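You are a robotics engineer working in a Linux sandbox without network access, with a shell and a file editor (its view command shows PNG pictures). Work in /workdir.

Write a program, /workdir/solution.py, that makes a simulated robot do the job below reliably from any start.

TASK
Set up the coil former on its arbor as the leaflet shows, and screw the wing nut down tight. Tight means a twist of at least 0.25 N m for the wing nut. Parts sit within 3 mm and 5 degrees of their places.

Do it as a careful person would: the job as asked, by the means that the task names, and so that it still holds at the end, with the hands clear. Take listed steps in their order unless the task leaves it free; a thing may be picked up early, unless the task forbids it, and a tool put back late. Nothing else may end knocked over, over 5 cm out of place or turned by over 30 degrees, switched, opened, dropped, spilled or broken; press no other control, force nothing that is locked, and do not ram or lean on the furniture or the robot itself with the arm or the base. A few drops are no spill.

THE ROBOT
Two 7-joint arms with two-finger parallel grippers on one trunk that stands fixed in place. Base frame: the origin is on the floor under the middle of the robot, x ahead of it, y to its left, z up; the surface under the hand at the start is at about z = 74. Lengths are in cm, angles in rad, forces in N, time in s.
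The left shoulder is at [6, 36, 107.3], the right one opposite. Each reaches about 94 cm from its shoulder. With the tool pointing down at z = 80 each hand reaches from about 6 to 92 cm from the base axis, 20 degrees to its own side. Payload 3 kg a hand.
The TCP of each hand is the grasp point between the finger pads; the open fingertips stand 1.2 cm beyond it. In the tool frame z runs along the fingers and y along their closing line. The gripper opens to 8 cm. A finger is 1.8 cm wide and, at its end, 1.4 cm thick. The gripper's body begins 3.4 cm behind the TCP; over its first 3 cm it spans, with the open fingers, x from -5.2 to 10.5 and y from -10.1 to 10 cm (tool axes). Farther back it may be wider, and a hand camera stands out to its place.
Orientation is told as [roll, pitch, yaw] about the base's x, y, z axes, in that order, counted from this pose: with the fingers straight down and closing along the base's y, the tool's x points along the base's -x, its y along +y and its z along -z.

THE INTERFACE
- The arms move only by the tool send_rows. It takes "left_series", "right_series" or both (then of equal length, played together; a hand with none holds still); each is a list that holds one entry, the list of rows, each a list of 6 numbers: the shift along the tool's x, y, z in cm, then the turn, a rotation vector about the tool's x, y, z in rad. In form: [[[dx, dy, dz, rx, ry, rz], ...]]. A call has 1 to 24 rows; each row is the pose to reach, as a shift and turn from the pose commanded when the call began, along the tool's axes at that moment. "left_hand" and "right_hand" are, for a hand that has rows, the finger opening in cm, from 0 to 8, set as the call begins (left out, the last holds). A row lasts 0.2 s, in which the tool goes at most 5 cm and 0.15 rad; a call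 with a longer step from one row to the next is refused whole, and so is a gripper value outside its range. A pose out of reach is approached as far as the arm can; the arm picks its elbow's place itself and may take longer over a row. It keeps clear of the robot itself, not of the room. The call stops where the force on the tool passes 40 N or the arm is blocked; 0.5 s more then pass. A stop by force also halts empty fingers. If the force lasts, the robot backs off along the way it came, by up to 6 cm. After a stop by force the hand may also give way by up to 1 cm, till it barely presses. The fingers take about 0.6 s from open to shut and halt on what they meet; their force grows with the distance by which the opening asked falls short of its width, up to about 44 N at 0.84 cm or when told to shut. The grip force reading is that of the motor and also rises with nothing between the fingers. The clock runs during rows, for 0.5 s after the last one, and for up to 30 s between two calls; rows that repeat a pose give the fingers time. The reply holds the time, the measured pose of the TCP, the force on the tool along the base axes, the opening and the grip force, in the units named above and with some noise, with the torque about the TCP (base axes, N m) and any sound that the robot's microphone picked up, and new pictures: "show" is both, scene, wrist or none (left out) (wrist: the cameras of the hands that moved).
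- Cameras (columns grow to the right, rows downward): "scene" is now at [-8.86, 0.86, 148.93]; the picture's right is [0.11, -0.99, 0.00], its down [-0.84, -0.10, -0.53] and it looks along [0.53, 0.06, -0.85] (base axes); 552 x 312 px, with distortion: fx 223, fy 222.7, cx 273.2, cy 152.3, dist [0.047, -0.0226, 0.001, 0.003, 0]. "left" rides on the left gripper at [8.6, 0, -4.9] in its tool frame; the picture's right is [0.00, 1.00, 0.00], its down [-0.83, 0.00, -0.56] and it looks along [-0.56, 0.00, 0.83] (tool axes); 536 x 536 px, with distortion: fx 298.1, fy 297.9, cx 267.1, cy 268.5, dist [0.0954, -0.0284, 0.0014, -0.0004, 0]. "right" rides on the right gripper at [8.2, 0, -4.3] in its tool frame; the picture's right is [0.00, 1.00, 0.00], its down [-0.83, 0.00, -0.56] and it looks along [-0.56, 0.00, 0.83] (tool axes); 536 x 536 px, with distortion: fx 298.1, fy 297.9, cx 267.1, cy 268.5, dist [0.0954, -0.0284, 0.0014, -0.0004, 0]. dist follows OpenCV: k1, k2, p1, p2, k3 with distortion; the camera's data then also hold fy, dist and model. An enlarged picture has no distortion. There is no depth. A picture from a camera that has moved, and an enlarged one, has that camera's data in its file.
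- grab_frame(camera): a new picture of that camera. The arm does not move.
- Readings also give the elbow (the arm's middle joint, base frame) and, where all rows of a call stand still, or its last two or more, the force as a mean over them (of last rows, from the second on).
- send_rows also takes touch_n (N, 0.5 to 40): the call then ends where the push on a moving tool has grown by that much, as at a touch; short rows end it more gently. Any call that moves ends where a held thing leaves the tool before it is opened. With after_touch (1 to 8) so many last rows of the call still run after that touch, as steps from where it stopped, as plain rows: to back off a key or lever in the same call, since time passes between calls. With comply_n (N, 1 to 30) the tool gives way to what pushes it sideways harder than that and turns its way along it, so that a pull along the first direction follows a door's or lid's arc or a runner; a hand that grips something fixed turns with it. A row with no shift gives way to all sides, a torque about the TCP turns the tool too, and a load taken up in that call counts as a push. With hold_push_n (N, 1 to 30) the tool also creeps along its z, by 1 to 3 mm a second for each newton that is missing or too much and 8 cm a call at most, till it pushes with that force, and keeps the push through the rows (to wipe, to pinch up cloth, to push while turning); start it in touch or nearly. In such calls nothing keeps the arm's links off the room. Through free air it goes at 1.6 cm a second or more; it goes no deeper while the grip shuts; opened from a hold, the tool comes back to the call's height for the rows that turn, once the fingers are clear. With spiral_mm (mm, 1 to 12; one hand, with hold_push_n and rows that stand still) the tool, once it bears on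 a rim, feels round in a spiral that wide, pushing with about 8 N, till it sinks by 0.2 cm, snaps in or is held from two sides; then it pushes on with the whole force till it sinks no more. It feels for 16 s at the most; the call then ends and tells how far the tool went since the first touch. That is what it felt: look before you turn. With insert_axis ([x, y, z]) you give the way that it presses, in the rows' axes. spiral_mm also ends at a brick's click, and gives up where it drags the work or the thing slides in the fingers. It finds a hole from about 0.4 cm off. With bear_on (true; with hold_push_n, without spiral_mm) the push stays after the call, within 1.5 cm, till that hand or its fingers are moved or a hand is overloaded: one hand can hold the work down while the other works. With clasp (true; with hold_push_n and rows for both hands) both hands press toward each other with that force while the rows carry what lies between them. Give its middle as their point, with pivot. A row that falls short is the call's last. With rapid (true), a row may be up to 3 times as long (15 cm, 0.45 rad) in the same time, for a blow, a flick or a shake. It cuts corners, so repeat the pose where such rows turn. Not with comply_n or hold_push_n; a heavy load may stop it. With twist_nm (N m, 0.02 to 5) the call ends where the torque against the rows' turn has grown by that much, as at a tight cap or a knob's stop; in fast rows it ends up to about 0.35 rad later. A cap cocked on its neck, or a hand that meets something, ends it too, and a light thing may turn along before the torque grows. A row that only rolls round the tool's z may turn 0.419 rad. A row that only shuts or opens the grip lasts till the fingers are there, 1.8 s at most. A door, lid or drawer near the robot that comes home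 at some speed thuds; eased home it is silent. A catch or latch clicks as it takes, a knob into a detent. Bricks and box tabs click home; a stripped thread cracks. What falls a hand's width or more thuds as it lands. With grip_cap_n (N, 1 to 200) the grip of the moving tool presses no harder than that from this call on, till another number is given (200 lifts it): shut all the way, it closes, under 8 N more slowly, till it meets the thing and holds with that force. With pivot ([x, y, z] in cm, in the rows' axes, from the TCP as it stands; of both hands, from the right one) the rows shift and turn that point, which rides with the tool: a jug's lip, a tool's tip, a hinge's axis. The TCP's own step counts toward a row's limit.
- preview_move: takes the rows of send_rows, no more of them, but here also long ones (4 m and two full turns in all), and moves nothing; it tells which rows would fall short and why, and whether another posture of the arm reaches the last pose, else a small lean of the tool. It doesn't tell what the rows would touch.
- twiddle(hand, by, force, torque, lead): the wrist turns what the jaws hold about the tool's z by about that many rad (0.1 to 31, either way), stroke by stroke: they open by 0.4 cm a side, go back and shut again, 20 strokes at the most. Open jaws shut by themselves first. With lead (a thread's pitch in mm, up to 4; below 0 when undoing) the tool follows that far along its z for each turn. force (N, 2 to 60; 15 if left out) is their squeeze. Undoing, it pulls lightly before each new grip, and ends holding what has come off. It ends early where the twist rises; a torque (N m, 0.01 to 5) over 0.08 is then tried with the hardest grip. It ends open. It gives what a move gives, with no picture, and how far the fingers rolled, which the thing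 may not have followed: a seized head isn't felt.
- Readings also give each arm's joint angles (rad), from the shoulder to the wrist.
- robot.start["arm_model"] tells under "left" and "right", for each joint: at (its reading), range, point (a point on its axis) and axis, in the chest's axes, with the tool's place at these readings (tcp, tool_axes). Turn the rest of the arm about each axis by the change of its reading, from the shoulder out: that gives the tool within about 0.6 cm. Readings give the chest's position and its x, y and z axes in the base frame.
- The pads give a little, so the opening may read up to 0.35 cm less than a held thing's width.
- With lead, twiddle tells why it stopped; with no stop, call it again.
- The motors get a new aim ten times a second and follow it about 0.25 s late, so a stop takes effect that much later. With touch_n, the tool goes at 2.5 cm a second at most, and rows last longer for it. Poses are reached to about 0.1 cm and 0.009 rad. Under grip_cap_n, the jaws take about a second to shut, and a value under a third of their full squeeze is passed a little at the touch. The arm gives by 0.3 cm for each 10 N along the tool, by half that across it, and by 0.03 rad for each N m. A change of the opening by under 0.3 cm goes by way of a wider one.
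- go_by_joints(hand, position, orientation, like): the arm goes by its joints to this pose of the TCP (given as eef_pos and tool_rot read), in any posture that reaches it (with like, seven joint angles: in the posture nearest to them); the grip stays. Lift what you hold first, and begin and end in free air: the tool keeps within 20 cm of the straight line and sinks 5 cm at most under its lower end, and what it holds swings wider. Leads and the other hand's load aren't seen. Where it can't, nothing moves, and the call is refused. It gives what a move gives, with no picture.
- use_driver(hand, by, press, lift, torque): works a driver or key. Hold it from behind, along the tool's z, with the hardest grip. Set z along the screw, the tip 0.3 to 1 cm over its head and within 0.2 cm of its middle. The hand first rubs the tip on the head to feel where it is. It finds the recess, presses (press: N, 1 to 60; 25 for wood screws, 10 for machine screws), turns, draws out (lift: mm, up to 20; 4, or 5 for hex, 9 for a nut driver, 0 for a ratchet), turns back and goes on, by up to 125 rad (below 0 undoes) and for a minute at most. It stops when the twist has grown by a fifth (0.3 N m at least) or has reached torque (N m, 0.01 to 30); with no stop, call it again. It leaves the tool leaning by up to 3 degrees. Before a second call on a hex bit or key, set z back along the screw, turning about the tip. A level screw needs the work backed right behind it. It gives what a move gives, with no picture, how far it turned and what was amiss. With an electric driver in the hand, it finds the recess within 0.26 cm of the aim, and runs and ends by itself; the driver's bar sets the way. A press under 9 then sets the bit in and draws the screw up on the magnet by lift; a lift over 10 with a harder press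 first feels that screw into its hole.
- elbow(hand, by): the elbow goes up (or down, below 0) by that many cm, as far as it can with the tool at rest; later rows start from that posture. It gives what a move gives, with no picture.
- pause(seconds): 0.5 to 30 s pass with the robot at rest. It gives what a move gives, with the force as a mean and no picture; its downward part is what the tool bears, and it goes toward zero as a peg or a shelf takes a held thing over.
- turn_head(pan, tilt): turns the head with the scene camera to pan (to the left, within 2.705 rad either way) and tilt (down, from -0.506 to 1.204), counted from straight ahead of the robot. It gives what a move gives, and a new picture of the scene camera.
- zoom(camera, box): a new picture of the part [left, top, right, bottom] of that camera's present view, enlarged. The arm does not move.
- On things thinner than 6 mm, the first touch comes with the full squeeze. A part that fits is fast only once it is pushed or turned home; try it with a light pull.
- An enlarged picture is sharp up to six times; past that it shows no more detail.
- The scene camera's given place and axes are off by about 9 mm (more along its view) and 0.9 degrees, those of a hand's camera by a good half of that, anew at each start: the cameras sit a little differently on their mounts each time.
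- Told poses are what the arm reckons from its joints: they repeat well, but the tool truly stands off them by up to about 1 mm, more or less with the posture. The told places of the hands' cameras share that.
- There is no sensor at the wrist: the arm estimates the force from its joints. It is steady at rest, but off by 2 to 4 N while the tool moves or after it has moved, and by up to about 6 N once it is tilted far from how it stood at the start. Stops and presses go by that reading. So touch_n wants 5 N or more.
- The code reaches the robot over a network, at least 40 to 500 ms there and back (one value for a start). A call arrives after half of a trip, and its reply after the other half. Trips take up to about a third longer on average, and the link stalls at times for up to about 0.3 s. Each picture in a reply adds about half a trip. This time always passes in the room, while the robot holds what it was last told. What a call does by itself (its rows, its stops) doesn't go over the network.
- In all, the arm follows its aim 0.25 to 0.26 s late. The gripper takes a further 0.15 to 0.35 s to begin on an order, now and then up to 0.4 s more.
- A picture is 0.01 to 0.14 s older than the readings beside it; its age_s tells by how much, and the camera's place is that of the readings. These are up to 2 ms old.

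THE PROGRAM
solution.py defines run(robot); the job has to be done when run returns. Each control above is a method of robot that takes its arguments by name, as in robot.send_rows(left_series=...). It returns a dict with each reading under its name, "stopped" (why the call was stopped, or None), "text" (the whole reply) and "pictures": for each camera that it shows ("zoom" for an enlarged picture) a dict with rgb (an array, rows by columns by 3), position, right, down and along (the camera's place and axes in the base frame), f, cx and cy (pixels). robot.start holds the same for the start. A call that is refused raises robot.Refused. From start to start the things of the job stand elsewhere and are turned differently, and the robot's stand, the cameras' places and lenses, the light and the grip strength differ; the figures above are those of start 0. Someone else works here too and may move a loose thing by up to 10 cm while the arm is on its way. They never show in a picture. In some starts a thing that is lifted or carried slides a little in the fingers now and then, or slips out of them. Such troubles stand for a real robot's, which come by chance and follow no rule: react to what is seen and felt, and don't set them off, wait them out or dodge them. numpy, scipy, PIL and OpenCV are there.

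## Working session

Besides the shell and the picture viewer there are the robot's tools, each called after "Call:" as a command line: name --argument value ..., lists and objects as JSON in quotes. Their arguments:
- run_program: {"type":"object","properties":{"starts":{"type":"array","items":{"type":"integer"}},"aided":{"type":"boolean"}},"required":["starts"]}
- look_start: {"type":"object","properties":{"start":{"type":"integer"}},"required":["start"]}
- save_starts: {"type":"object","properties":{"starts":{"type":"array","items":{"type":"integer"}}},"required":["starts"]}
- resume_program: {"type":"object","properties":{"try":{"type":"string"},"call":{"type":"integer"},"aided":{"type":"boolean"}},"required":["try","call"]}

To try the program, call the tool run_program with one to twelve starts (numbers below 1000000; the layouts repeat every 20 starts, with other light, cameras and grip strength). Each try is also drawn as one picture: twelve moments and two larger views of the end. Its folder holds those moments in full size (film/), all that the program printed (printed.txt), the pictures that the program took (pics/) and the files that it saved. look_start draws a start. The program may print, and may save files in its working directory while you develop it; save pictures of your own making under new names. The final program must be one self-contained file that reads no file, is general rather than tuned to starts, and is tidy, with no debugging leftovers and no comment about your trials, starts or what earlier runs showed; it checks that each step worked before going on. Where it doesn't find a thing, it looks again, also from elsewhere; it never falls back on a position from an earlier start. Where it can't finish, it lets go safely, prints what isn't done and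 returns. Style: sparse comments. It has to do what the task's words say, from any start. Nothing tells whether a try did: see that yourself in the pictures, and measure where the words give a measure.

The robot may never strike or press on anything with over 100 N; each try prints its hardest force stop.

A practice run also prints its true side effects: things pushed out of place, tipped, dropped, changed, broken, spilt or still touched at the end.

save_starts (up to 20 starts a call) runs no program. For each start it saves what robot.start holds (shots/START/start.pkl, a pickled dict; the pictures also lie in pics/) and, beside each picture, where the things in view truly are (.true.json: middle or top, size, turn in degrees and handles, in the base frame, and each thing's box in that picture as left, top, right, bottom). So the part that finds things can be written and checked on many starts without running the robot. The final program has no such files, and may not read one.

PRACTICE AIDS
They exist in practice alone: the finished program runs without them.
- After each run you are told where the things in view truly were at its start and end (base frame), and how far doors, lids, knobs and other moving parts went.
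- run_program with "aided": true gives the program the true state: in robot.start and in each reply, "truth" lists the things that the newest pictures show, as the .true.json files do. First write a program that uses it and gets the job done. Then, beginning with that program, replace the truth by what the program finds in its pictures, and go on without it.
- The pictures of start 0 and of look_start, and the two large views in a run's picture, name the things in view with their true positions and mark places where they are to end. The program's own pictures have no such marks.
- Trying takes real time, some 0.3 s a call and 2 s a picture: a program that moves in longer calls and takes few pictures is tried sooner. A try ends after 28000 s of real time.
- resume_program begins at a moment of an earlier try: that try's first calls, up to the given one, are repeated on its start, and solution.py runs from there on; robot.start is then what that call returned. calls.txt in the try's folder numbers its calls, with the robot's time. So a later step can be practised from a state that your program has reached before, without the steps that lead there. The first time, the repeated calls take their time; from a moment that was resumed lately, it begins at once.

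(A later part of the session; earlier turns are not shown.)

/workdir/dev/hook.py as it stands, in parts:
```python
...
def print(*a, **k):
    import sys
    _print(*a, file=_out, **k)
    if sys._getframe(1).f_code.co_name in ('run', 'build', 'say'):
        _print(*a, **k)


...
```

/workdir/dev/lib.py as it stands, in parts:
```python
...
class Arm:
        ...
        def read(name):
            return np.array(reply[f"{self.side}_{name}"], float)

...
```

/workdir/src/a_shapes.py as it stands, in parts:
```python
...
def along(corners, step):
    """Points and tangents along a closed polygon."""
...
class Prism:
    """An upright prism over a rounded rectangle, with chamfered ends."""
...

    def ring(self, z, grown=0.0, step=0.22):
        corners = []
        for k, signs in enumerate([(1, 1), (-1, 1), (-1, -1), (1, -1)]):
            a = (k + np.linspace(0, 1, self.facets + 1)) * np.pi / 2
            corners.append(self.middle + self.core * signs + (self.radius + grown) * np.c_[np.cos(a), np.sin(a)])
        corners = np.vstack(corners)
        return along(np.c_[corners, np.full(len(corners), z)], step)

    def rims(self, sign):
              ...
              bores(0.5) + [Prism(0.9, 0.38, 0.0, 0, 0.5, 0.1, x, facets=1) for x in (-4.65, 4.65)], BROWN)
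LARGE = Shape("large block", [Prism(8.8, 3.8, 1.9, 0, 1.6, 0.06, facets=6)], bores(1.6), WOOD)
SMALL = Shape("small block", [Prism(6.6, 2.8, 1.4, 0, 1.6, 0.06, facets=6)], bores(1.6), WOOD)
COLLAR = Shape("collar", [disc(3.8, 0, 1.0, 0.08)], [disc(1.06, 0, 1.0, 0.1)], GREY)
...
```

```bash
cd /workdir && cat src/c_arm.py && cat src/d_job.py && cat dev/hook.py && cat dev/x_common.py; ls src dev
```

```text
# ---------------------------------------------------------------- arms

PALM = [box(-2, 2, -9.6, 9.6, -4.4, -3.4), box(-2.6, 2.6, -10.3, 10.3, -7, -4.4),
        box(-3.2, 3.2, -10.4, 10.4, -10.5, -7), box(-5.4, -3.2, -1.5, 1.5, -8.7, -4.2),
        box(2.5, 8, -0.6, 0.6, -10.5, -7), disc(9.2, -16, -10.5), box(-7.5, 0, -7.5, 0, -16, -10.5, 2.5),
        disc(14, -31, -16)]
FINGERTIP = 1.2


def fingers(opening):
    w = opening / 2
    steps = [(0.9, 1.4, -0.8, FINGERTIP), (1.0, 1.9, -1.6, -0.8), (1.05, 2.5, -3.6, -1.6)]
    return [box(-x, x, *sorted((s * w, s * (w + thick))), z0, z1) for s in (1, -1) for x, thick, z0, z1 in steps]


def tool(place, yaw, pitch=0.0, roll=0.0):
    return frame(place, spin(0, 0, yaw) @ spin(0, pitch, 0) @ spin(roll, 0, 0) @ DOWN)


class Trouble(Exception):
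    """A step that did not work out."""


class Arm:
    """One arm with its camera. Its pose is kept in step with the place that the camera's pictures tell."""

    def __init__(self, robot, side):
        self.robot, self.side = robot, side
        self.sign = 1 if side == "left" else -1
        self.shoulder = np.array([6.0, 36.0 * self.sign, 107.3])
        self.note(robot.start)
        self.lens = View(robot.start["pictures"][side])
        self.mount = inv(self.reading) @ self.lens.told
        self.fix, self.offset = np.zeros(6), np.zeros(3)
        self.arbor = None
        self.parked = False

    def note(self, reply):
        def read(name):
            return np.array(reply[f"{self.side}_{name}"], float)

        self.reading = tool(read("eef_pos"), *read("tool_rot")[::-1])
        self.force, self.torque = read("wrist_force"), read("ft_torque")
        self.opening = float(read("grip_width"))

    @property
    def pose(self):
        return shifted(self.reading, *self.offset)

    @property
    def camera(self):
        return self.mount @ frame(self.fix[:3], spin(*self.fix[3:]))

    def refit_mount(self, readings, views):
        """Parts the camera's told place on the hand from the offset that stays with the room."""
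        A = np.vstack([np.c_[T[:3, :3], np.eye(3)] for T in readings] + [np.c_[np.zeros((3, 3)), 0.2 * np.eye(3)]])
        b = np.concatenate([view.told[:3, 3] - T[:3, 3] for T, view in zip(readings, views)] + [np.zeros(3)])
        self.mount[:3, 3], self.offset = np.linalg.lstsq(A, b, rcond=None)[0].reshape(2, 3)

    def body(self):
        x, _, z = self.camera[:3, 3]
        return PALM + [box(x - 1.7, x + 2.4, -1.7, 1.7, z - 4, z + 0.4)]

    def midway(self, place):
        """The yaw at which the last joint is in the middle of its range."""
        x, y, _ = place - self.shoulder
        return np.arctan2(y, x) - self.sign * np.pi / 4

    def angles(self, T):
        R = T[:3, :3] @ DOWN
        middle = self.midway(T[:3, 3])
        return np.array([middle + wrap(yaw_of(R) - middle), -np.arcsin(R[2, 0]), np.arctan2(R[2, 1], R[2, 2])])

    def strain(self, T):
        """Under 1 where a pose is within the reach of the arm and the turn of its wrist."""
        wrist = T[:3, 3] - 20.7 * T[:3, 2] - self.shoulder
        out = np.hypot(np.linalg.norm(wrist[:2]) - 8.8, wrist[2])
        return max(abs(self.angles(T)[0] - self.midway(T[:3, 3])) / 2.65, (out / 70.5) ** 3, 22 / out)

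    def rows(self, poses):
        steps = [inv(self.pose) @ T for T in poses]
        return [[float(v) for v in (*T[:3, 3], *spin_of(T[:3, :3]))] for T in steps]

    def send(self, rows, opening=None, **options):
        """Runs rows. Gives why they were stopped, or None."""
        if opening is not None:
            options[self.side + "_hand"] = float(opening)
        reply = self.robot.send_rows(**{self.side + "_series": [rows]}, **options)
        self.note(reply)
        self.parked = False
        return reply["stopped"]

    def line(self, start, goal, step, turn=0.13):
        a, b = self.angles(start), self.angles(goal)
        shift = goal[:3, 3] - start[:3, 3]
        n = int(max(np.linalg.norm(shift) / step, np.linalg.norm(b - a) / turn)) + 1
        return [tool(start[:3, 3] + shift * k / n, *(a + (b - a) * k / n)) for k in range(1, n + 1)]

    def go(self, goal, step=4.0, opening=None, **options):
        for _ in range(8):
            poses = self.line(self.pose, goal, step)
            stopped = self.send(self.rows((poses + [goal])[:22]), opening, **options)
            if stopped or len(poses) <= 22:
                return stopped
        return "out of reach"

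    def line_up(self, goal):
        """The aim moves in steps of about a millimetre: asks again till the nearest one is taken."""
        for _ in range(5):
            miss = inv(self.pose) @ goal
            shift, turn = miss[:3, 3], spin_of(miss[:3, :3])
            shift, turn = shift * (np.abs(shift) > (0.055, 0.055, 0.15)), turn * (np.abs(turn) > 0.008)
            if not shift.any() and not turn.any():
                return
            self.go(self.pose @ frame(shift, spin(*turn)), 0.5)

    def lift(self, by, step=3.0, **options):
        return self.go(shifted(self.pose, 0, 0, by), step, **options)

    def rise(self, height, step=3.0):
        return self.lift(height - self.pose[2, 3], step) if self.pose[2, 3] < height - 0.3 else None

    def travel(self, goal, over, opening=None):
        """Goes to a pose in free air, crossing no lower than `over`."""
        above = shifted(goal, 0, 0, max(0.0, over - goal[2, 3]))
        stopped = self.rise(over) or self.go(above, opening=opening)
        if not stopped and above[2, 3] > goal[2, 3] + 0.1:
            stopped = self.go(goal, 2.5)
        miss = inv(goal) @ self.pose
        if stopped or np.linalg.norm(miss[:3, 3]) > 1.0 or np.linalg.norm(spin_of(miss[:3, :3])) > 0.08:
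            raise Trouble(f"the {self.side} hand did not get to its place ({stopped or 'out of reach'})")

    def reaches(self, *poses):
        """Asks the robot whether it can go through these poses."""
        chain = [self.pose, *poses]
        path = [T for a, b in zip(chain, chain[1:]) for T in self.line(a, b, 40, 1.2)]
        try:
            return "fall short" not in self.robot.preview_move(**{self.side + "_series": [self.rows(path)]})["text"]
        except self.robot.Refused:
            return True

    def grip(self, opening, cap=200, rows=4):
        self.send([[0.0] * 6] * rows, opening, grip_cap_n=cap)
        return self.opening

    def park(self):
        if not self.parked:
            self.rise(BENCH + 37)
            self.go(tool([35, 50 * self.sign, BENCH + 38], 0))
            self.parked = True

    def viewpoint(self, point, distance, yaw, pitch):
        """The pose from which the hand camera looks straight at a point."""
        R = tool((0, 0, 0), yaw, pitch)[:3, :3]
        return frame(point - R @ (self.camera[:3, 3] + distance * self.camera[:3, 2]), R)

    def view(self, picture, blinds=()):
        view = View(picture, self.fix, blinds)
        self.offset = (view.told @ inv(self.mount))[:3, 3] - self.reading[:3, 3]
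        view.blinds.append((Shape("fingers", fingers(self.opening)), self.pose))
        return view

    def snap(self):
        return self.view(self.robot.grab_frame(camera=self.side)["pictures"][self.side])

    def zoom(self, points, margin=1.0, blinds=()):
        """An enlarged picture that holds these points."""
        self.lens.told = self.pose @ self.mount
        self.lens.mount(self.fix)
        pixels = self.lens.project(points)
        low, high, size = pixels.min(axis=0), pixels.max(axis=0), self.lens.size[0]
        half = np.clip((high - low).max() / 2 + margin * self.lens.scale(points.mean(axis=0)), size / 10, size / 2)
        middle = np.clip((low + high) / 2, half, size - half)
        reply = self.robot.zoom(camera=self.side, box=[float(v) for v in (*(middle - half), *(middle + half))])
        return self.view(reply["pictures"]["zoom"], blinds)


# ---------------------------------------------------------------- the job

OVER = BENCH + 15.5


class Part:
    def __init__(self, shape, pose):
        self.shape, self.pose = shape, pose

    @property
    def points(self):
        return put(self.pose, self.shape.cloud)


class Job:
    def __init__(self, robot):
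        self.robot = robot
        self.left, self.right = self.arms = Arm(robot, "left"), Arm(robot, "right")
        self.arbor = self.foot = None
        self.loose, self.rests = [], []
        self.built = 0

    def use(self, arm):
        for other in self.arms:
            if other is not arm:
                other.park()
        if arm.arbor is None and self.arbor is not None:
            self.calibrate(arm)

    def find_arbor(self):
        scene = self.robot.start["pictures"]["scene"]
        aim = scene["position"] + scene["along"] * (BENCH - scene["position"][2]) / scene["along"][2]
        for arm in self.arms:
            arm.rise(BENCH + 37)
        for arm, dx, dy in [(self.right, 4, -5), (self.left, 4, 15), (self.right, 15, -20), (self.right, -10, -10)]:
            self.use(arm)
            arm.travel(tool([min(aim[0] + dx, 62), aim[1] + dy, BENCH + 34], 0, 0.45), BENCH + 34)
            view = arm.snap()
            for T, _ in proposals(view, ARBOR, view.eye + (3, 0, 0), 36, BENCH, bench_tint(view), 2):
                T = T @ level(0, 0, 0, np.pi * (T[:2, 1] @ T[:2, 3] < 0))
                close = arm.zoom(put(T, ARBOR.cloud), 2)
                T, support = fit([close], ARBOR, T, np.array([1, 1, 1, 0.03, 0.03, 0.2]), slide(close, ARBOR, T, 1.5)[0])
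                if support > 0.45:
                    self.arbor = level(*T[:2, 3], BENCH, yaw_of(T))
                    return self.calibrate(arm)
        raise Trouble("the arbor was not found")

    def calibrate(self, arm):
        middle, views = self.arbor[:3, 3] + 4.5 * UP, []
        for turn, pitch in [(-1.5, 0.45), (-0.5, 0.0), (0.5, 0.5), (1.5, 0.0), (1.0, 0.3), (-1.0, 0.15), (0.0, 0.3)]:
            pose = arm.viewpoint(middle, 23, arm.midway(middle) + arm.sign * turn, pitch)
            if arm.strain(pose) > 1 or not arm.reaches(pose):
                continue
            arm.travel(pose, OVER + 2)
            views.append(arm.zoom(put(self.arbor, ARBOR.cloud), 1.8, self.stack(self.arbor)))
            if len(views) >= 4:
                arbor, fix, support = calibrate(views, self.arbor, arm.fix)
                if support > 0.45:
                    self.arbor, arm.arbor, arm.fix = arbor, arbor, fix
                    return
        raise Trouble(f"the {arm.side} camera could not make out the arbor")

    def stack(self, arbor, count=None):
        count = self.built if count is None else count
        return [(shape, shifted(arbor, 0, 0, seat)) for shape, seat in zip(LEAFLET_ORDER[:count], SEATS)]

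    def take_stock(self, arm):
        wanted = LEAFLET_ORDER[self.built:]
        self.use(arm)
        self.loose = []
        for x, y in [(0, -5), (14, -8), (-14, -8), (0, -16)]:
            middle = put(self.arbor, np.array([x, y, 0]))
            arm.travel(arm.viewpoint(middle, 42, yaw_of(self.arbor) + np.pi / 2, 0.5), OVER)
            view = arm.snap()
            bench = bench_tint(view)
            if self.foot is None:
                self.foot = leaflet_foot(view, self.arbor, bench)
            for shape in dict.fromkeys(wanted):
                height = BENCH + REST_TOP * (shape is CHEEK)
                for T, score in proposals(view, shape, middle, 34, height, bench, wanted.count(shape) + 3):
                    if sum(part.shape is shape for part in self.loose) == wanted.count(shape):
                        break
                    if put(inv(self.foot), T[:3, 3])[1] > -1 or any(apart(T, p.pose) < 2.5 for p in self.loose):
                        continue
                    T, support = self.examine(arm, shape, T, 1.0, True)
                    if support > 0.45:
                        self.loose.append(Part(shape, T))
            if len(self.loose) == len(wanted):
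                return
        raise Trouble("not all parts were found")

    def examine(self, arm, shape, T, reach, anew=False):
        view = arm.zoom(put(T, shape.cloud), reach + 0.5, [(ARBOR, arm.arbor), *self.stack(arm.arbor)])
        guesses = [T]
        if anew and shape is NUT:
            guesses = [T @ level(0, 0, 0, yaw) for yaw in np.arange(0, np.pi, np.pi / 14)]
        return lying(view, shape, guesses, reach)

    def held_pose(self, arm, shape, expected):
        T = arm.pose @ expected
        view = arm.zoom(put(T, shape.cloud), 0.6)
        leeway = np.array([0.7, 0.15, 0.4, 0.03, 0.15, 0 if shape is COLLAR else 0.05])
        T, support = fit([view], shape, T, leeway)
        return inv(arm.pose) @ T, support

    def build(self):
        self.find_arbor()
        self.take_stock(self.right)
        for shape in LEAFLET_ORDER:
            arm = self.right
            self.use(arm)
            part = min((p for p in self.loose if p.shape is shape), key=lambda p: p.pose[0, 3])
            h = {CHEEK: 0.8, LARGE: 1.8, SMALL: 1.6, COLLAR: 1.35, NUT: 1.35}[shape]
            yaws = [0, np.pi] if shape is not COLLAR else [-yaw_of(part.pose)]
            G = min((tool((0, 0, h), yaw) for yaw in yaws), key=lambda G: arm.strain(part.pose @ G) + 2 * (arm.strain(part.pose @ G) > 1))
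            if shape is NUT:
                G = max((tool((0, 0, h), yaw) for yaw in yaws), key=lambda G: -(part.pose @ G)[0, 0])
            opening = shape.width + 1.4
            arm.travel(shifted(part.pose @ G, 0, 0, 7), OVER, opening)
            part.pose, support = self.examine(arm, shape, part.pose, 1.0)
            arm.go(shifted(part.pose @ G, 0, 0, 2), 2)
            arm.go(part.pose @ G, 0.5, touch_n=8)
            part.pose, support = self.examine(arm, shape, part.pose, 0.5)
            arm.grip(0, 200)
            held = inv(arm.pose) @ part.pose
            arm.rise(arm.pose[2, 3] + 3, 1.5)
            held, support = self.held_pose(arm, shape, held)
            self.loose.remove(part)
            yaws = [0, np.pi] if shape is not COLLAR else np.arange(0, 6.2, np.pi / 2)
            seat = min((arm.arbor @ level(0, 0, 0, yaw) for yaw in yaws), key=lambda S: abs(arm.angles(S @ inv(held))[0] - arm.midway(S[:3, 3])))
            at = lambda z: shifted(seat, 0, 0, z) @ inv(held)
            arm.travel(at(STUD_TOP + 1.0), OVER)
            held, support = self.held_pose(arm, shape, held)
            arm.go(at(STUD_TOP + 0.4), 0.5)
            if shape is NUT:
                return self.screw(arm, at, held)
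            low = max(SEATS[self.built], STUD_TOP + 0.25 - 3.4 - held[2, 3])
            arm.go(at(low), 0.3, touch_n=10)
            self.held_pose(arm, shape, held)
            arm.grip(opening - 0.4)
            arm.rise(OVER)
            arm.go(arm.viewpoint(seat[:3, 3] + 6 * UP, 20, yaw_of(arm.arbor) + np.pi / 2, 0))
            S = shifted(seat, 0, 0, SEATS[self.built])
            view = arm.zoom(put(S, shape.cloud), 3, [(ARBOR, arm.arbor)])
            fit([view], shape, S, np.array([0.05, 0.05, 0.5, 0.05, 0.05, 0.02]))
            self.built += 1

    def screw(self, arm, at, held):
        arm.go(at(THREAD_TOP - 0.2), 0.1, touch_n=6)
        self.held_pose(arm, NUT, held)


def run(robot):
    Job(robot).build()


# ---- dev hooks
import pickle as _pk, time as _tm, traceback as _tb
np.set_printoptions(precision=3, suppress=True, linewidth=220)
_out = open('trace.txt', 'w', buffering=1)
_print = print


def print(*a, **k):
    import sys
    _print(*a, file=_out, **k)
    if sys._getframe(1).f_code.co_name in ('run', 'build', 'say'):
        _print(*a, **k)


_N = {'former cheek': 'cheek', 'large former block': 'large block', 'small former block': 'small block', 'clamp collar': 'collar', 'wing nut': 'wing nut'}
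_state = {'n': 0, 'calls': 0, 'truth': None, 'log': [], 'job': None}


def _overlay(view, shape, T, name):
    im = cv2.resize(view.picture['rgb'][..., ::-1].copy(), None, fx=1, fy=1)
    P, _, _ = view.edges(shape, T)
    if len(P):
        for u in view.project(put(T, P)):
            cv2.circle(im, (int(round(u[0] * 16)), int(round(u[1] * 16))), 10, (255, 255, 0), -1, cv2.LINE_AA, 4)
    cv2.imwrite(name + '.png', im)


def _rel(T):
    job = _state['job']
    if job is None or job.arbor is None:
        return f'{T[:3, 3]} yaw {yaw_of(T):.3f}'
    Q = inv(job.arbor) @ T
    return f'{Q[:3, 3]} yaw {yaw_of(Q):.3f} tilt {tilt_of(Q):.3f}'


_fit = fit


def fit(views, shape, T, leeway, start=None, reach=0.25):
    S, support = _fit(views, shape, T, leeway, start, reach)
    _state['n'] += 1
    import sys
    who = sys._getframe(1)
    while who.f_code.co_name in ('<genexpr>', '<listcomp>', '<lambda>'):
        who = who.f_back
    who = who.f_code.co_name
    name = f"f{_state['n']:03d}_{who}_{shape.name.split()[0]}"
    _overlay(views[0], shape, S, name)
    tr = ''
    near = [t for t in (_state['truth'] or []) if _N.get(t['name']) == shape.name]
    if near:
        c = put(S, np.array([0, 0, 1.2 if shape is NUT else shape.height / 2]))
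        t = min(near, key=lambda t: np.linalg.norm(c - t['centre']))
        tr = f" err {np.round(c - t['centre'], 2)} yaw {np.degrees(wrap(yaw_of(S) - np.radians(t['yaw']), np.pi)):.1f} truetilt {t['tilt']}"
    d = inv(T) @ S
    print(f"    {name} sup {support:.2f} {_rel(S)} moved {np.round(d[:3, 3], 2)} {np.round(spin_of(d[:3, :3]), 3)}{tr}")
    _state['log'].append(dict(name=name, picture=views[0].picture, pose=views[0].pose, blinds=[(b.name, B, getattr(b.solids[0], 'middle', None)) for b, B in views[0].blinds], shape=shape.name, T=T, S=S, support=support, truth=near))
    return S, support


_calibrate = calibrate


def calibrate(views, arbor, fix):
    r = _calibrate(views, arbor, fix)
    print('  calibrated', r[0][:3, 3], f'{yaw_of(r[0]):.4f}', r[1], f'{r[2]:.2f}')
    return r


class _Robot:
    def __init__(self, robot):
        self._r = robot
        self.start, self.Refused = robot.start, robot.Refused

    def __getattr__(self, name):
        def call(**k):
            _state['calls'] += 1
            r = getattr(self._r, name)(**k)
            if r.get('truth') and r.get('pictures'):
                _state['truth'] = r['truth']
            if name in ('send_rows', 'twiddle', 'pause', 'go_by_joints'):
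                side = 'left' if 'left_series' in k or k.get('hand') == 'left' else 'right'
                o = {a: b for a, b in k.items() if not a.endswith('series')}
                T = tool(r[side + '_eef_pos'], *r[side + '_tool_rot'][::-1])
                job = _state['job']
                p = put(inv(job.arbor), T[:3, 3]) if job and job.arbor is not None else T[:3, 3]
                print(f"  #{_state['calls']} t{r['time']} {side[0]} n{len(k.get(side + '_series', [[]])[0])} {o or ''} -> {np.round(p, 2)} {r[side + '_tool_rot']} F{r[side + '_wrist_force']} Mz {r[side + '_ft_torque'][2]} w{r[side + '_grip_width']} g{r[side + '_gripper_force']}",
                      ('STOP ' + str(r['stopped'])) if r['stopped'] else '', [l for l in r['text'].split('\n') if 'sound' in l.lower() or 'heard' in l.lower()] or '')
            if name == 'preview_move' and 'fall short' in r['text']:
                print('  preview', r['text'][:200].replace('\n', ' '))
            _state['last'] = r
            return r
        return call


def _trace(cls, name):
    f = getattr(cls, name)

    def g(self, *a, **k):
        _state['job'] = self
        print(name, *[getattr(x, 'side', None) or getattr(x, 'name', None) or getattr(getattr(x, 'shape', None), 'name', '') for x in a])
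        return f(self, *a, **k)
    setattr(cls, name, g)


for _n in list(vars(Job)):
    if not _n.startswith('_') and callable(vars(Job)[_n]) and not isinstance(vars(Job)[_n], staticmethod) and _n not in ('stack', 'use', 'examine', 'obstacles', 'clearance', 'blinds', 'room'):
        _trace(Job, _n)

_run = run


def run(robot):
    try:
        _run(_Robot(robot))
    finally:
        _pk.dump(_state['log'], open('log.pkl', 'wb'))
        _print('cpu', _tm.process_time(), file=_out)


def _resume(robot, side, arbor, yaw, fix, built=0):
    robot = _Robot(robot)
    st = dict(robot.pause(seconds=0.5))
    st['pictures'] = {h: robot.grab_frame(camera=h)['pictures'][h] for h in ('left', 'right')}
    robot.start = st
    job = Job(robot)
    _state['job'] = job
    arm = job.left if side == 'left' else job.right
    job.arbor = arm.arbor = level(*arbor, yaw)
    arm.fix = np.array(fix)
    job.built = built
    return robot, job, arm
dev:
arbors.pkl
base.py
fix006.npy
hook.py
lib.py
meas.py
meas2.py
meas3.py
meas4.py
mont.py
poses006.pkl
t_cal.py
t_cal2.py
t_clear.py
t_det.py
t_map.py
t_shape.py
tri.py
v0.py
x1.py
x2.py
x_common.py

src:
a_shapes.py
b_vision.py
c_arm.py
d_job.py
```

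```bash
cd /workdir && cat dev/t_clear.py && cat dev/x1.py dev/x2.py && ls runs | tail -30 && ls runs/011_start4 | head -100
```

```text
import sys,glob,pickle,time; sys.path.insert(0,'dev')
from lib import *
np.set_printoptions(precision=2,suppress=True,linewidth=200)
N={'former cheek':CHEEK,'large former block':LARGE,'small former block':SMALL,'clamp collar':COLLAR,'wing nut':NUT}
AR=pickle.load(open('dev/arbors.pkl','rb'))
class R: pass
def layout(s):
    e=pickle.load(open(glob.glob(f'runs/00[78]_start{s}/log.pkl')[0],'rb'))
    tr={}
    for x in e:
        for t in x['truth'] or []: tr[(t['name'],tuple(t['centre']))]=t
    T=AR[s][0][0]; p=(T[:3,3]+AR[s][1][0][:3,3])/2
    A=level(round((p[0]-1)/5)*5+1,round((p[1]+1)/5)*5-1,74,-np.pi/2) if s!=18 else level(63.1,-2,74,np.radians(-135))
    lf=[t for t in tr.values() if t['name']=='coil former leaflet'][0]
    F=level(*lf['centre'][:2],74,np.radians(lf['yaw']))@level(0,-9.65,0,0)
    parts=[(N[t['name']],level(*t['centre'][:2],t['foot_top_z'][0],np.radians(t['yaw']))) for t in tr.values() if t['name'] in N]
    rest=[level(*t['centre'][:2],74,np.radians(t['yaw'])) for t in tr.values() if t['name']=='cheek rest'][0]
    return A,F,parts,rest
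def corners(solids):
    return np.vstack([s.ring(z,step=30 if s.radius==0 else 2)[0] if s.radius else np.array([[s.middle[0]+a*s.core[0],s.middle[1]+b*s.core[1],z] for a in(-1,1) for b in(-1,1)]) for s in solids for z in(s.bottom,s.top)])
def clear(arm,T,opening,pts,F):
    P=put(inv(T),pts)
    body=arm.body(); fing=fingers(opening)
    a=min(s.distance(P).min() for s in body); b=min(s.distance(P).min() for s in fing)
    C=put(inv(F)@T,corners(body+fing))
    c=((-C[:,1])*np.cos(LEAFLET_LEAN)+C[:,2]*np.sin(LEAFLET_LEAN)).min()
    d=put(T,corners(body))[:,2].min()-74
    return min(a,b,c,d),np.array([a,b,c,d])
if __name__=='__main__':
  for s in range(20):
    r=R(); r.start=pickle.load(open(f'shots/{s}/start.pkl','rb')); arms=[Arm(r,'left'),Arm(r,'right')]
    A,F,parts,rest=layout(s)
    for sh,P in parts:
        if sh is CHEEK: continue
        k=LEAFLET_ORDER.index(sh); line=''
        for stack in (0,k):
            pts=np.vstack([put(A,ARBOR.cloud),put(rest,REST.cloud)]+[put(Q,o.cloud) for o,Q in parts if Q is not P and (stack==0 or o is CHEEK or LEAFLET_ORDER.index(o)>k)]+[put(shifted(A,0,0,SEATS[j]),LEAFLET_ORDER[j].cloud) for j in range(stack)])
            pts=pts[np.linalg.norm(pts[:,:2]-P[:2,3],axis=1)<20]
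            if len(pts)==0: pts=np.zeros((1,3))
            res={}
            yaws={LARGE:[0,np.pi],SMALL:[0,np.pi,np.pi/2,-np.pi/2],COLLAR:np.arange(0,6.28,0.262),NUT:[a+b for a in(0,np.pi) for b in(-.5,0,.5)]+[np.pi/2,-np.pi/2]}[sh]
            for pitch in (0,0.25,-0.25,0.5,-0.5):
                for y in yaws:
                    cross=abs(abs(y)-np.pi/2)<.01 and sh is not COLLAR
                    for dx in ([0] if sh in(COLLAR,NUT) or cross else [0,-1,1,-2,2] if sh is LARGE else [0,-1,1]):
                        T=P@tool((dx,0,1.2*np.cos(pitch)+.9*abs(np.sin(pitch))+.15),y,pitch)
                        op=min(8,(sh.length if cross else sh.width)+1.4) if not (sh is NUT and cross) else 6.4
                        if sh is NUT and not cross and abs(wrap(y,np.pi))>.1: op=4
                        ok=[a for a in arms if a.strain(T)<1]
                        if not ok: continue
                        c,v=clear(ok[-1],T,op,pts,F)
                        key='plain' if pitch==0 and not cross and dx==0 and(sh is not NUT or abs(wrap(y,np.pi))<.1) else 'any'
                        for kk in {key,'any'}:
                            if c>res.get(kk,(-9,))[0]: res[kk]=(c,round(y,2),pitch,dx,v)
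                if res.get('plain',(-9,))[0]>1: break
            if res.get('plain',(-9,))[0]<1: line+=f"\n    stack{stack}: plain {res.get('plain',(-9,))[0]:.1f} any {res['any'][0]:.1f} {res['any'][1:]}"
        if line: Q=inv(A)@P; print(s,sh.name,Q[:2,3],round(np.degrees(wrap(yaw_of(Q),np.pi))),'foot',round(-(inv(F)@A)[1,3],1),line)


def run(robot):
    robot, job, arm = _resume(robot, 'right', (45.86, 3.971, 74.045), -1.5676, [-0.205, -0.126, 0.77, 0.002, -0.002, 0.001], 1)
    held = inv(arm.pose) @ arm.arbor @ level(0, 0, 12.1, np.pi)
    held, _ = job.held_pose(arm, LARGE, held)
    def where(tag):
        Q = inv(arm.arbor) @ arm.pose @ held
        print(tag, f'{Q[:3,3]} rot {spin_of(Q[:3,:3] @ spin(0,0,np.pi))} F {arm.force @ arm.arbor[:3,:3]}', file=_out) if 0 else _out.write(f'W {tag} {Q[:3,3]} rot {spin_of(Q[:3,:3] @ spin(0,0,np.pi))} F {arm.force @ arm.arbor[:3,:3]}\n')
    at = lambda x, y, z, yaw=0: arm.arbor @ level(x, y, z, np.pi + yaw) @ inv(held)
    for goal in [(10, -10, 16, -1), (0, 0, 14), (0, 0, 12)]:
        arm.go(at(*goal)); where(f'go {goal}')
        for k in range(3):
            arm.note(robot.pause(seconds=0.5)); where('  pause')
    for d in [(0.05, 0), (0.05, 0), (0.05, 0), (-0.05, 0), (-0.05, 0), (-0.05, 0), (0, 0.05), (0, 0.05), (0, 0.05), (0, -0.05), (0, -0.05), (0, -0.05)]:
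        arm.send([[*d, 0, 0, 0, 0]] * 2); where(f'step {d}')
    for k in range(5):
        arm.send(arm.rows([at(0.1, 0, 11.6)] * 2)); where('fix')
    held, _ = job.held_pose(arm, LARGE, held)
    for z in (10.3, 9.5, 8.5, 7.5, 6.5):
        arm.go(at(0.1, 0, z), 0.3); where(f'down {z}')
        arm.note(robot.pause(seconds=0.5)); where('  pause')
        job.held_pose(arm, LARGE, held)


def run(robot):
    robot = _Robot(robot)
    job = Job(robot)
    job.calibrate = lambda arm: None
    job.find_arbor()
    A = job.arbor
    out = []
    for arm in (job.right, job.left):
        job.use(arm)
        mid = A[:3, 3] + 4.5 * UP
        ins = yaw_of(A) + np.pi * (arm is job.right)
        poses = [arm.viewpoint(mid, 23, arm.midway(mid) + arm.sign * t, p) for t, p in [(-1.5, .45), (-.5, 0), (.5, .5), (1.5, 0)]]
        poses += [arm.viewpoint(mid, 36, ins + arm.sign * 1.57, 0.45), arm.viewpoint(mid, 34, ins + arm.sign * .7, 0.1)]
        poses += [tool(A[:3, 3] + 22 * UP, ins, 0), tool(A[:3, 3] + 13 * UP, ins + arm.sign * 1.57, 0), tool(A[:3, 3] + 13 * UP, ins, 0.4), tool(A[:3, 3] + 13 * UP, ins, 0), tool(A[:3, 3] + 11 * UP, ins, 0)]
        for k, T in enumerate(poses):
            if arm.strain(T) > 1.02:
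                continue
            arm.travel(T, BENCH + 13)
            pts = put(A, ARBOR.cloud)
            v = arm.zoom(pts, 1.5)
            out.append(dict(side=arm.side, k=k, picture=v.picture, tool=arm.pose, arbor=A, opening=arm.opening))
        if arm is job.right:
            sheet = put(A, np.array([[x, 12 + h * 0.577, h] for x in (-21, 21) for h in (0, 26)]))
            arm.travel(arm.viewpoint(sheet.mean(axis=0), 42, yaw_of(A) + np.pi / 2, -0.45), BENCH + 20)
            cv2.imwrite('leaf.png', arm.zoom(sheet, 2).picture['rgb'][..., ::-1])
    _pk.dump(out, open('cal.pkl', 'wb'))
007_start4
007_start5
007_start6
007_start7
007_start8
007_start9
008_start10
008_start11
008_start12
008_start13
008_start14
008_start15
008_start16
008_start17
008_start18
008_start19
009_start0
009_start1
009_start13
009_start18
009_start3
009_start7
010_start4
011_start4
012_start4
013_start11
013_start13
013_start4
013_start7
014_start4
calls.txt
f001_find_arbor_arbor.png
f002_calibrate_arbor.png
f003_calibrate_arbor.png
f004_calibrate_arbor.png
f005_calibrate_arbor.png
f006_lying_cheek.png
f007_lying_cheek.png
f008_lying_cheek.png
f009_lying_large.png
f010_lying_small.png
f011_lying_collar.png
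f012_lying_wing.png
f013_lying_wing.png
f014_lying_cheek.png
f015_lying_cheek.png
f016_held_pose_cheek.png
f017_held_pose_cheek.png
f018_held_pose_cheek.png
f019_build_cheek.png
f020_lying_large.png
f021_lying_large.png
f022_held_pose_large.png
f023_held_pose_large.png
f024_held_pose_large.png
f025_build_large.png
f026_lying_cheek.png
f027_lying_cheek.png
f028_held_pose_cheek.png
f029_held_pose_cheek.png
f030_held_pose_cheek.png
f031_build_cheek.png
f032_lying_small.png
f033_lying_small.png
f034_held_pose_small.png
f035_held_pose_small.png
f036_held_pose_small.png
f037_build_small.png
f038_lying_cheek.png
f039_lying_cheek.png
f040_held_pose_cheek.png
f041_held_pose_cheek.png
f042_held_pose_cheek.png
f043_build_cheek.png
f044_lying_collar.png
f045_lying_collar.png
f046_held_pose_collar.png
f047_held_pose_collar.png
f048_held_pose_collar.png
f049_build_collar.png
f050_lying_wing.png
f051_lying_wing.png
f052_held_pose_wing.png
f053_held_pose_wing.png
f054_held_pose_wing.png
film
film.png
log.pkl
pics
printed.txt
solution.py
```

View /workdir/start0/pics/000_scene.png

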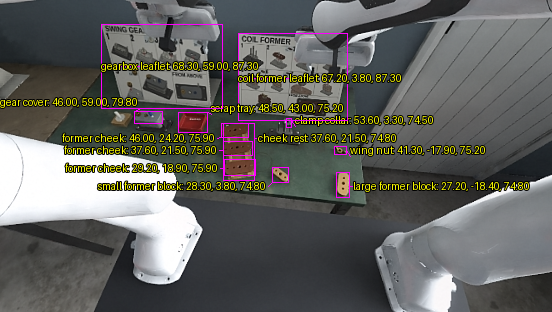

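```bash
cd /workdir && tail -15 runs/011_start4/calls.txt | cut -c1-250 && tail -22 runs/011_start4/printed.txt | cut -c1-250 && grep calibrated runs/011_start4/printed.txt; ls runs/011_start4/film
```

```text
151 199.0 s send_rows
152 199.1 s zoom
153 200.6 s send_rows
154 202.1 s send_rows
155 202.2 s zoom
156 204.1 s send_rows
157 205.4 s send_rows
158 205.5 s zoom
159 207.1 s send_rows
160 209.5 s send_rows
161 210.4 s send_rows
162 210.6 s zoom
163 211.8 s send_rows
164 213.3 s send_rows
165 213.3 s zoom
    f049_build_collar sup 0.19 [ 0.003 -0.002  8.764] yaw -3.141 tilt 0.005 moved [-0.    0.   -0.14] [0.005 0.001 0.   ] err [-0.14 -0.03 -2.09] yaw -28.8 truetilt 0
  #150 t197.7 r n11 {'right_hand': 3.4} -> [ 23.69 -19.47  15.4 ] [0.004, 0.003, 1.107] F[-0.4, 1.8, 0.0] Mz 0.12 w3.4 g0.0  
  #151 t199.0 r n4  -> [ 23.59 -19.35   8.39] [0.0, -0.002, 1.117] F[-0.6, 0.9, -0.6] Mz -0.09 w3.4 g0.1  
    f050_lying_wing sup 0.83 [ 23.591 -19.434  -0.028] yaw 2.688 tilt 0.000 moved [-0.02  0.01  0.02] [-0.    -0.     0.009] err [-0.1   0.02  0.02] yaw 0.2 truetilt 0
  #153 t200.6 r n4  -> [ 23.62 -19.47   3.27] [-0.002, -0.004, 1.117] F[0.4, 0.7, 0.6] Mz -0.13 w3.4 g0.1  
  #154 t202.1 r n5 {'touch_n': 8} -> [ 23.6  -19.43   1.37] [-0.002, -0.002, 1.117] F[0.1, 1.1, 0.6] Mz -0.06 w3.4 g0.0  
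    f051_lying_wing sup 0.77 [ 23.584 -19.445   0.019] yaw 2.689 tilt 0.000 moved [-0.11 -0.01  0.05] [-0.     0.     0.001] err [-0.11  0.03  0.06] yaw 0.3 truetilt 0
  #156 t204.1 r n5 {'grip_cap_n': 200, 'right_hand': 0.0} -> [ 23.58 -19.41   1.36] [0.007, 0.002, 1.117] F[0.9, 0.6, 0.3] Mz 0.04 w1.89 g29.0  
  #157 t205.4 r n4  -> [ 23.6  -19.42   4.34] [0.007, 0.002, 1.117] F[0.6, 1.5, -1.9] Mz -0.14 w1.89 g28.8  
held_pose right wing nut 
    f052_held_pose_wing sup 0.79 [ 23.723 -19.578   3.126] yaw 2.692 tilt 0.006 moved [-0.16  0.06  0.13] [0.003 0.005 0.003] err [-0.14 -0.11  0.17] yaw 0.4 truetilt 0
  #159 t207.1 r n5  -> [ 23.51 -19.51  15.44] [0.004, 0.005, 1.124] F[0.7, 0.8, -1.7] Mz -0.06 w1.89 g29.4  
  #160 t209.5 r n9  -> [-0.07  0.27 15.56] [0.003, 0.0, 1.566] F[-0.6, 0.3, -0.1] Mz -0.01 w1.89 g28.9  
  #161 t210.4 r n2  -> [-0.17  0.01 13.29] [0.001, -0.01, 1.566] F[0.6, 1.7, 0.0] Mz 0.02 w1.89 g28.8  
held_pose right wing nut 
    f053_held_pose_wing sup 0.78 [-0.    -0.112 12.094] yaw 3.135 tilt 0.005 moved [-0.01  0.05  0.02] [ 0.007  0.01  -0.007] err [-0.15 -0.23  0.14] yaw 0.8 truetilt 0
  #163 t211.8 r n3  -> [-0.21  0.11 13.26] [0.003, -0.01, 1.566] F[-2.7, -1.0, 14.4] Mz -0.07 w1.89 g29.1  
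screw right  
  #164 t213.3 r n16 {'touch_n': 6} -> [-0.2  0.1 13.2] [-0.003, -0.01, 1.574] F[0.3, 0.8, 0.5] Mz -0.02 w1.91 g28.9 STOP stopped in row 5 (right hand): the force on the tool changed by as much as was asked; the commanded pose now lies on the row's li
held_pose right wing nut 
    f054_held_pose_wing sup 0.79 [-0.105 -0.014 12.079] yaw -3.131 tilt 0.002 moved [ 0.08 -0.    0.07] [ 0.001 -0.001  0.01 ] err [-0.15 -0.12  0.22] yaw 0.8 truetilt 0
cpu 11.149532389
  calibrated [45.86   3.971 74.045] -1.5676 [-0.205 -0.126  0.77   0.002 -0.002  0.001] 0.79
00_0s.png
01_19s.png
02_30s.png
03_46s.png
04_65s.png
05_84s.png
06_95s.png
07_117s.png
08_142s.png
09_168s.png
10_189s.png
11_213s.png
```

```bash
cd /workdir && python3 - <<'EOF'
import re
p='src/a_shapes.py'
s=open(p).read()
s=s.replace("Prism(8.8, 3.8, 1.9, 0","Prism(8.8, 3.8, 1.8, 0").replace("Prism(6.6, 2.8, 1.4, 0","Prism(6.6, 2.8, 1.33, 0")
s=s.replace('''    def ring(self, z, grown=0.0, step=0.22):
        corners = []
''','''    def outline(self, z, grown=0.0):
        corners = []
''').replace('''        return along(np.c_[corners, np.full(len(corners), z)], step)
''','''        return np.c_[corners, np.full(len(corners), z)]

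    def ring(self, z, grown=0.0, step=0.22):
        return along(self.outline(z, grown), step)
''')
open(p,'w').write(s)
EOF
python3 - <<'EOF'
import json,glob,collections,numpy as np
for s in range(20):
    tr={}
    for f in glob.glob(f'/workdir/shots/{s}/pics/*.true.json'):
        d=json.load(open(f))
        d=d if isinstance(d,list) else d.get('things',d)
        for t in d: tr[(t['name'],tuple(t['centre']))]=t
    P=[t for t in tr.values() if t['name'] in ('former cheek','large former block','small former block','clamp collar','wing nut')]
    o=[]
    for t in tr.values():
        if t in P or t['name'] in('cheek rest','coil former leaflet'): continue
        d=min(np.hypot(*(np.array(t['centre'][:2])-p['centre'][:2])) for p in P)
        o.append(f"{t['name']}:{d:.0f}/{t['foot_top_z'][1]-74:.0f}")
    print(s,len(P),o)
EOF
```

```text
0 7 ['scrap tray:19/2', 'clutch spindle:33/9', 'gear cover:35/6', 'stripped gear:36/7', 'gearbox leaflet:41/26']
1 7 ['scrap tray:23/2', 'clutch spindle:37/9', 'gear cover:39/6']
2 7 ['gearbox leaflet:41/26', 'clutch spindle:33/9', 'gear cover:35/6', 'stripped gear:36/7', 'scrap tray:19/2']
3 7 ['clutch spindle:34/9', 'scrap tray:19/2', 'gear cover:36/6', 'stripped gear:36/7', 'gearbox leaflet:39/26', 'new gear:50/5', 'gear block:50/2']
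4 7 ['clutch spindle:35/9', 'gear cover:36/6', 'scrap tray:22/2', 'stripped gear:37/7', 'gearbox leaflet:44/26', 'new gear:51/5', 'gear block:51/2']
5 7 ['scrap tray:21/2', 'clutch spindle:32/9', 'gear cover:34/6', 'gearbox leaflet:44/26']
6 7 ['scrap tray:24/2', 'clutch spindle:37/9', 'gear cover:39/6', 'stripped gear:40/7', 'gearbox leaflet:43/26']
7 7 ['scrap tray:21/2', 'clutch spindle:36/9', 'gear cover:37/6', 'stripped gear:38/7', 'gearbox leaflet:44/26']
8 7 ['clutch spindle:33/9', 'gear cover:35/6', 'scrap tray:19/2', 'stripped gear:36/7']
9 7 ['scrap tray:22/2', 'clutch spindle:35/9', 'gear cover:36/6', 'gearbox leaflet:43/26', 'stripped gear:37/7']
10 7 ['scrap tray:15/2', 'clutch spindle:29/9', 'gear cover:31/6', 'stripped gear:32/7']
11 7 ['scrap tray:23/2', 'clutch spindle:37/9']
12 7 ['scrap tray:24/2', 'clutch spindle:39/9', 'gear cover:40/6', 'stripped gear:41/7', 'gearbox leaflet:45/26', 'new gear:55/5', 'gear block:55/2']
13 7 ['clutch spindle:34/9', 'gear cover:36/6', 'stripped gear:37/7', 'scrap tray:22/2']
14 7 ['scrap tray:17/2', 'clutch spindle:31/9', 'gear cover:33/6', 'stripped gear:33/7', 'gearbox leaflet:36/26']
15 7 ['scrap tray:18/2', 'clutch spindle:32/9', 'gear cover:34/6']
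16 7 ['scrap tray:20/2', 'clutch spindle:34/9', 'gear cover:36/6']
17 7 ['clutch spindle:32/9', 'gear cover:34/6', 'stripped gear:35/7', 'scrap tray:18/2', 'gearbox leaflet:38/26', 'new gear:48/5', 'gear block:48/2']
18 7 []
19 7 ['gearbox leaflet:39/26', 'scrap tray:19/2', 'clutch spindle:34/9', 'gear cover:35/6', 'stripped gear:36/7']
```

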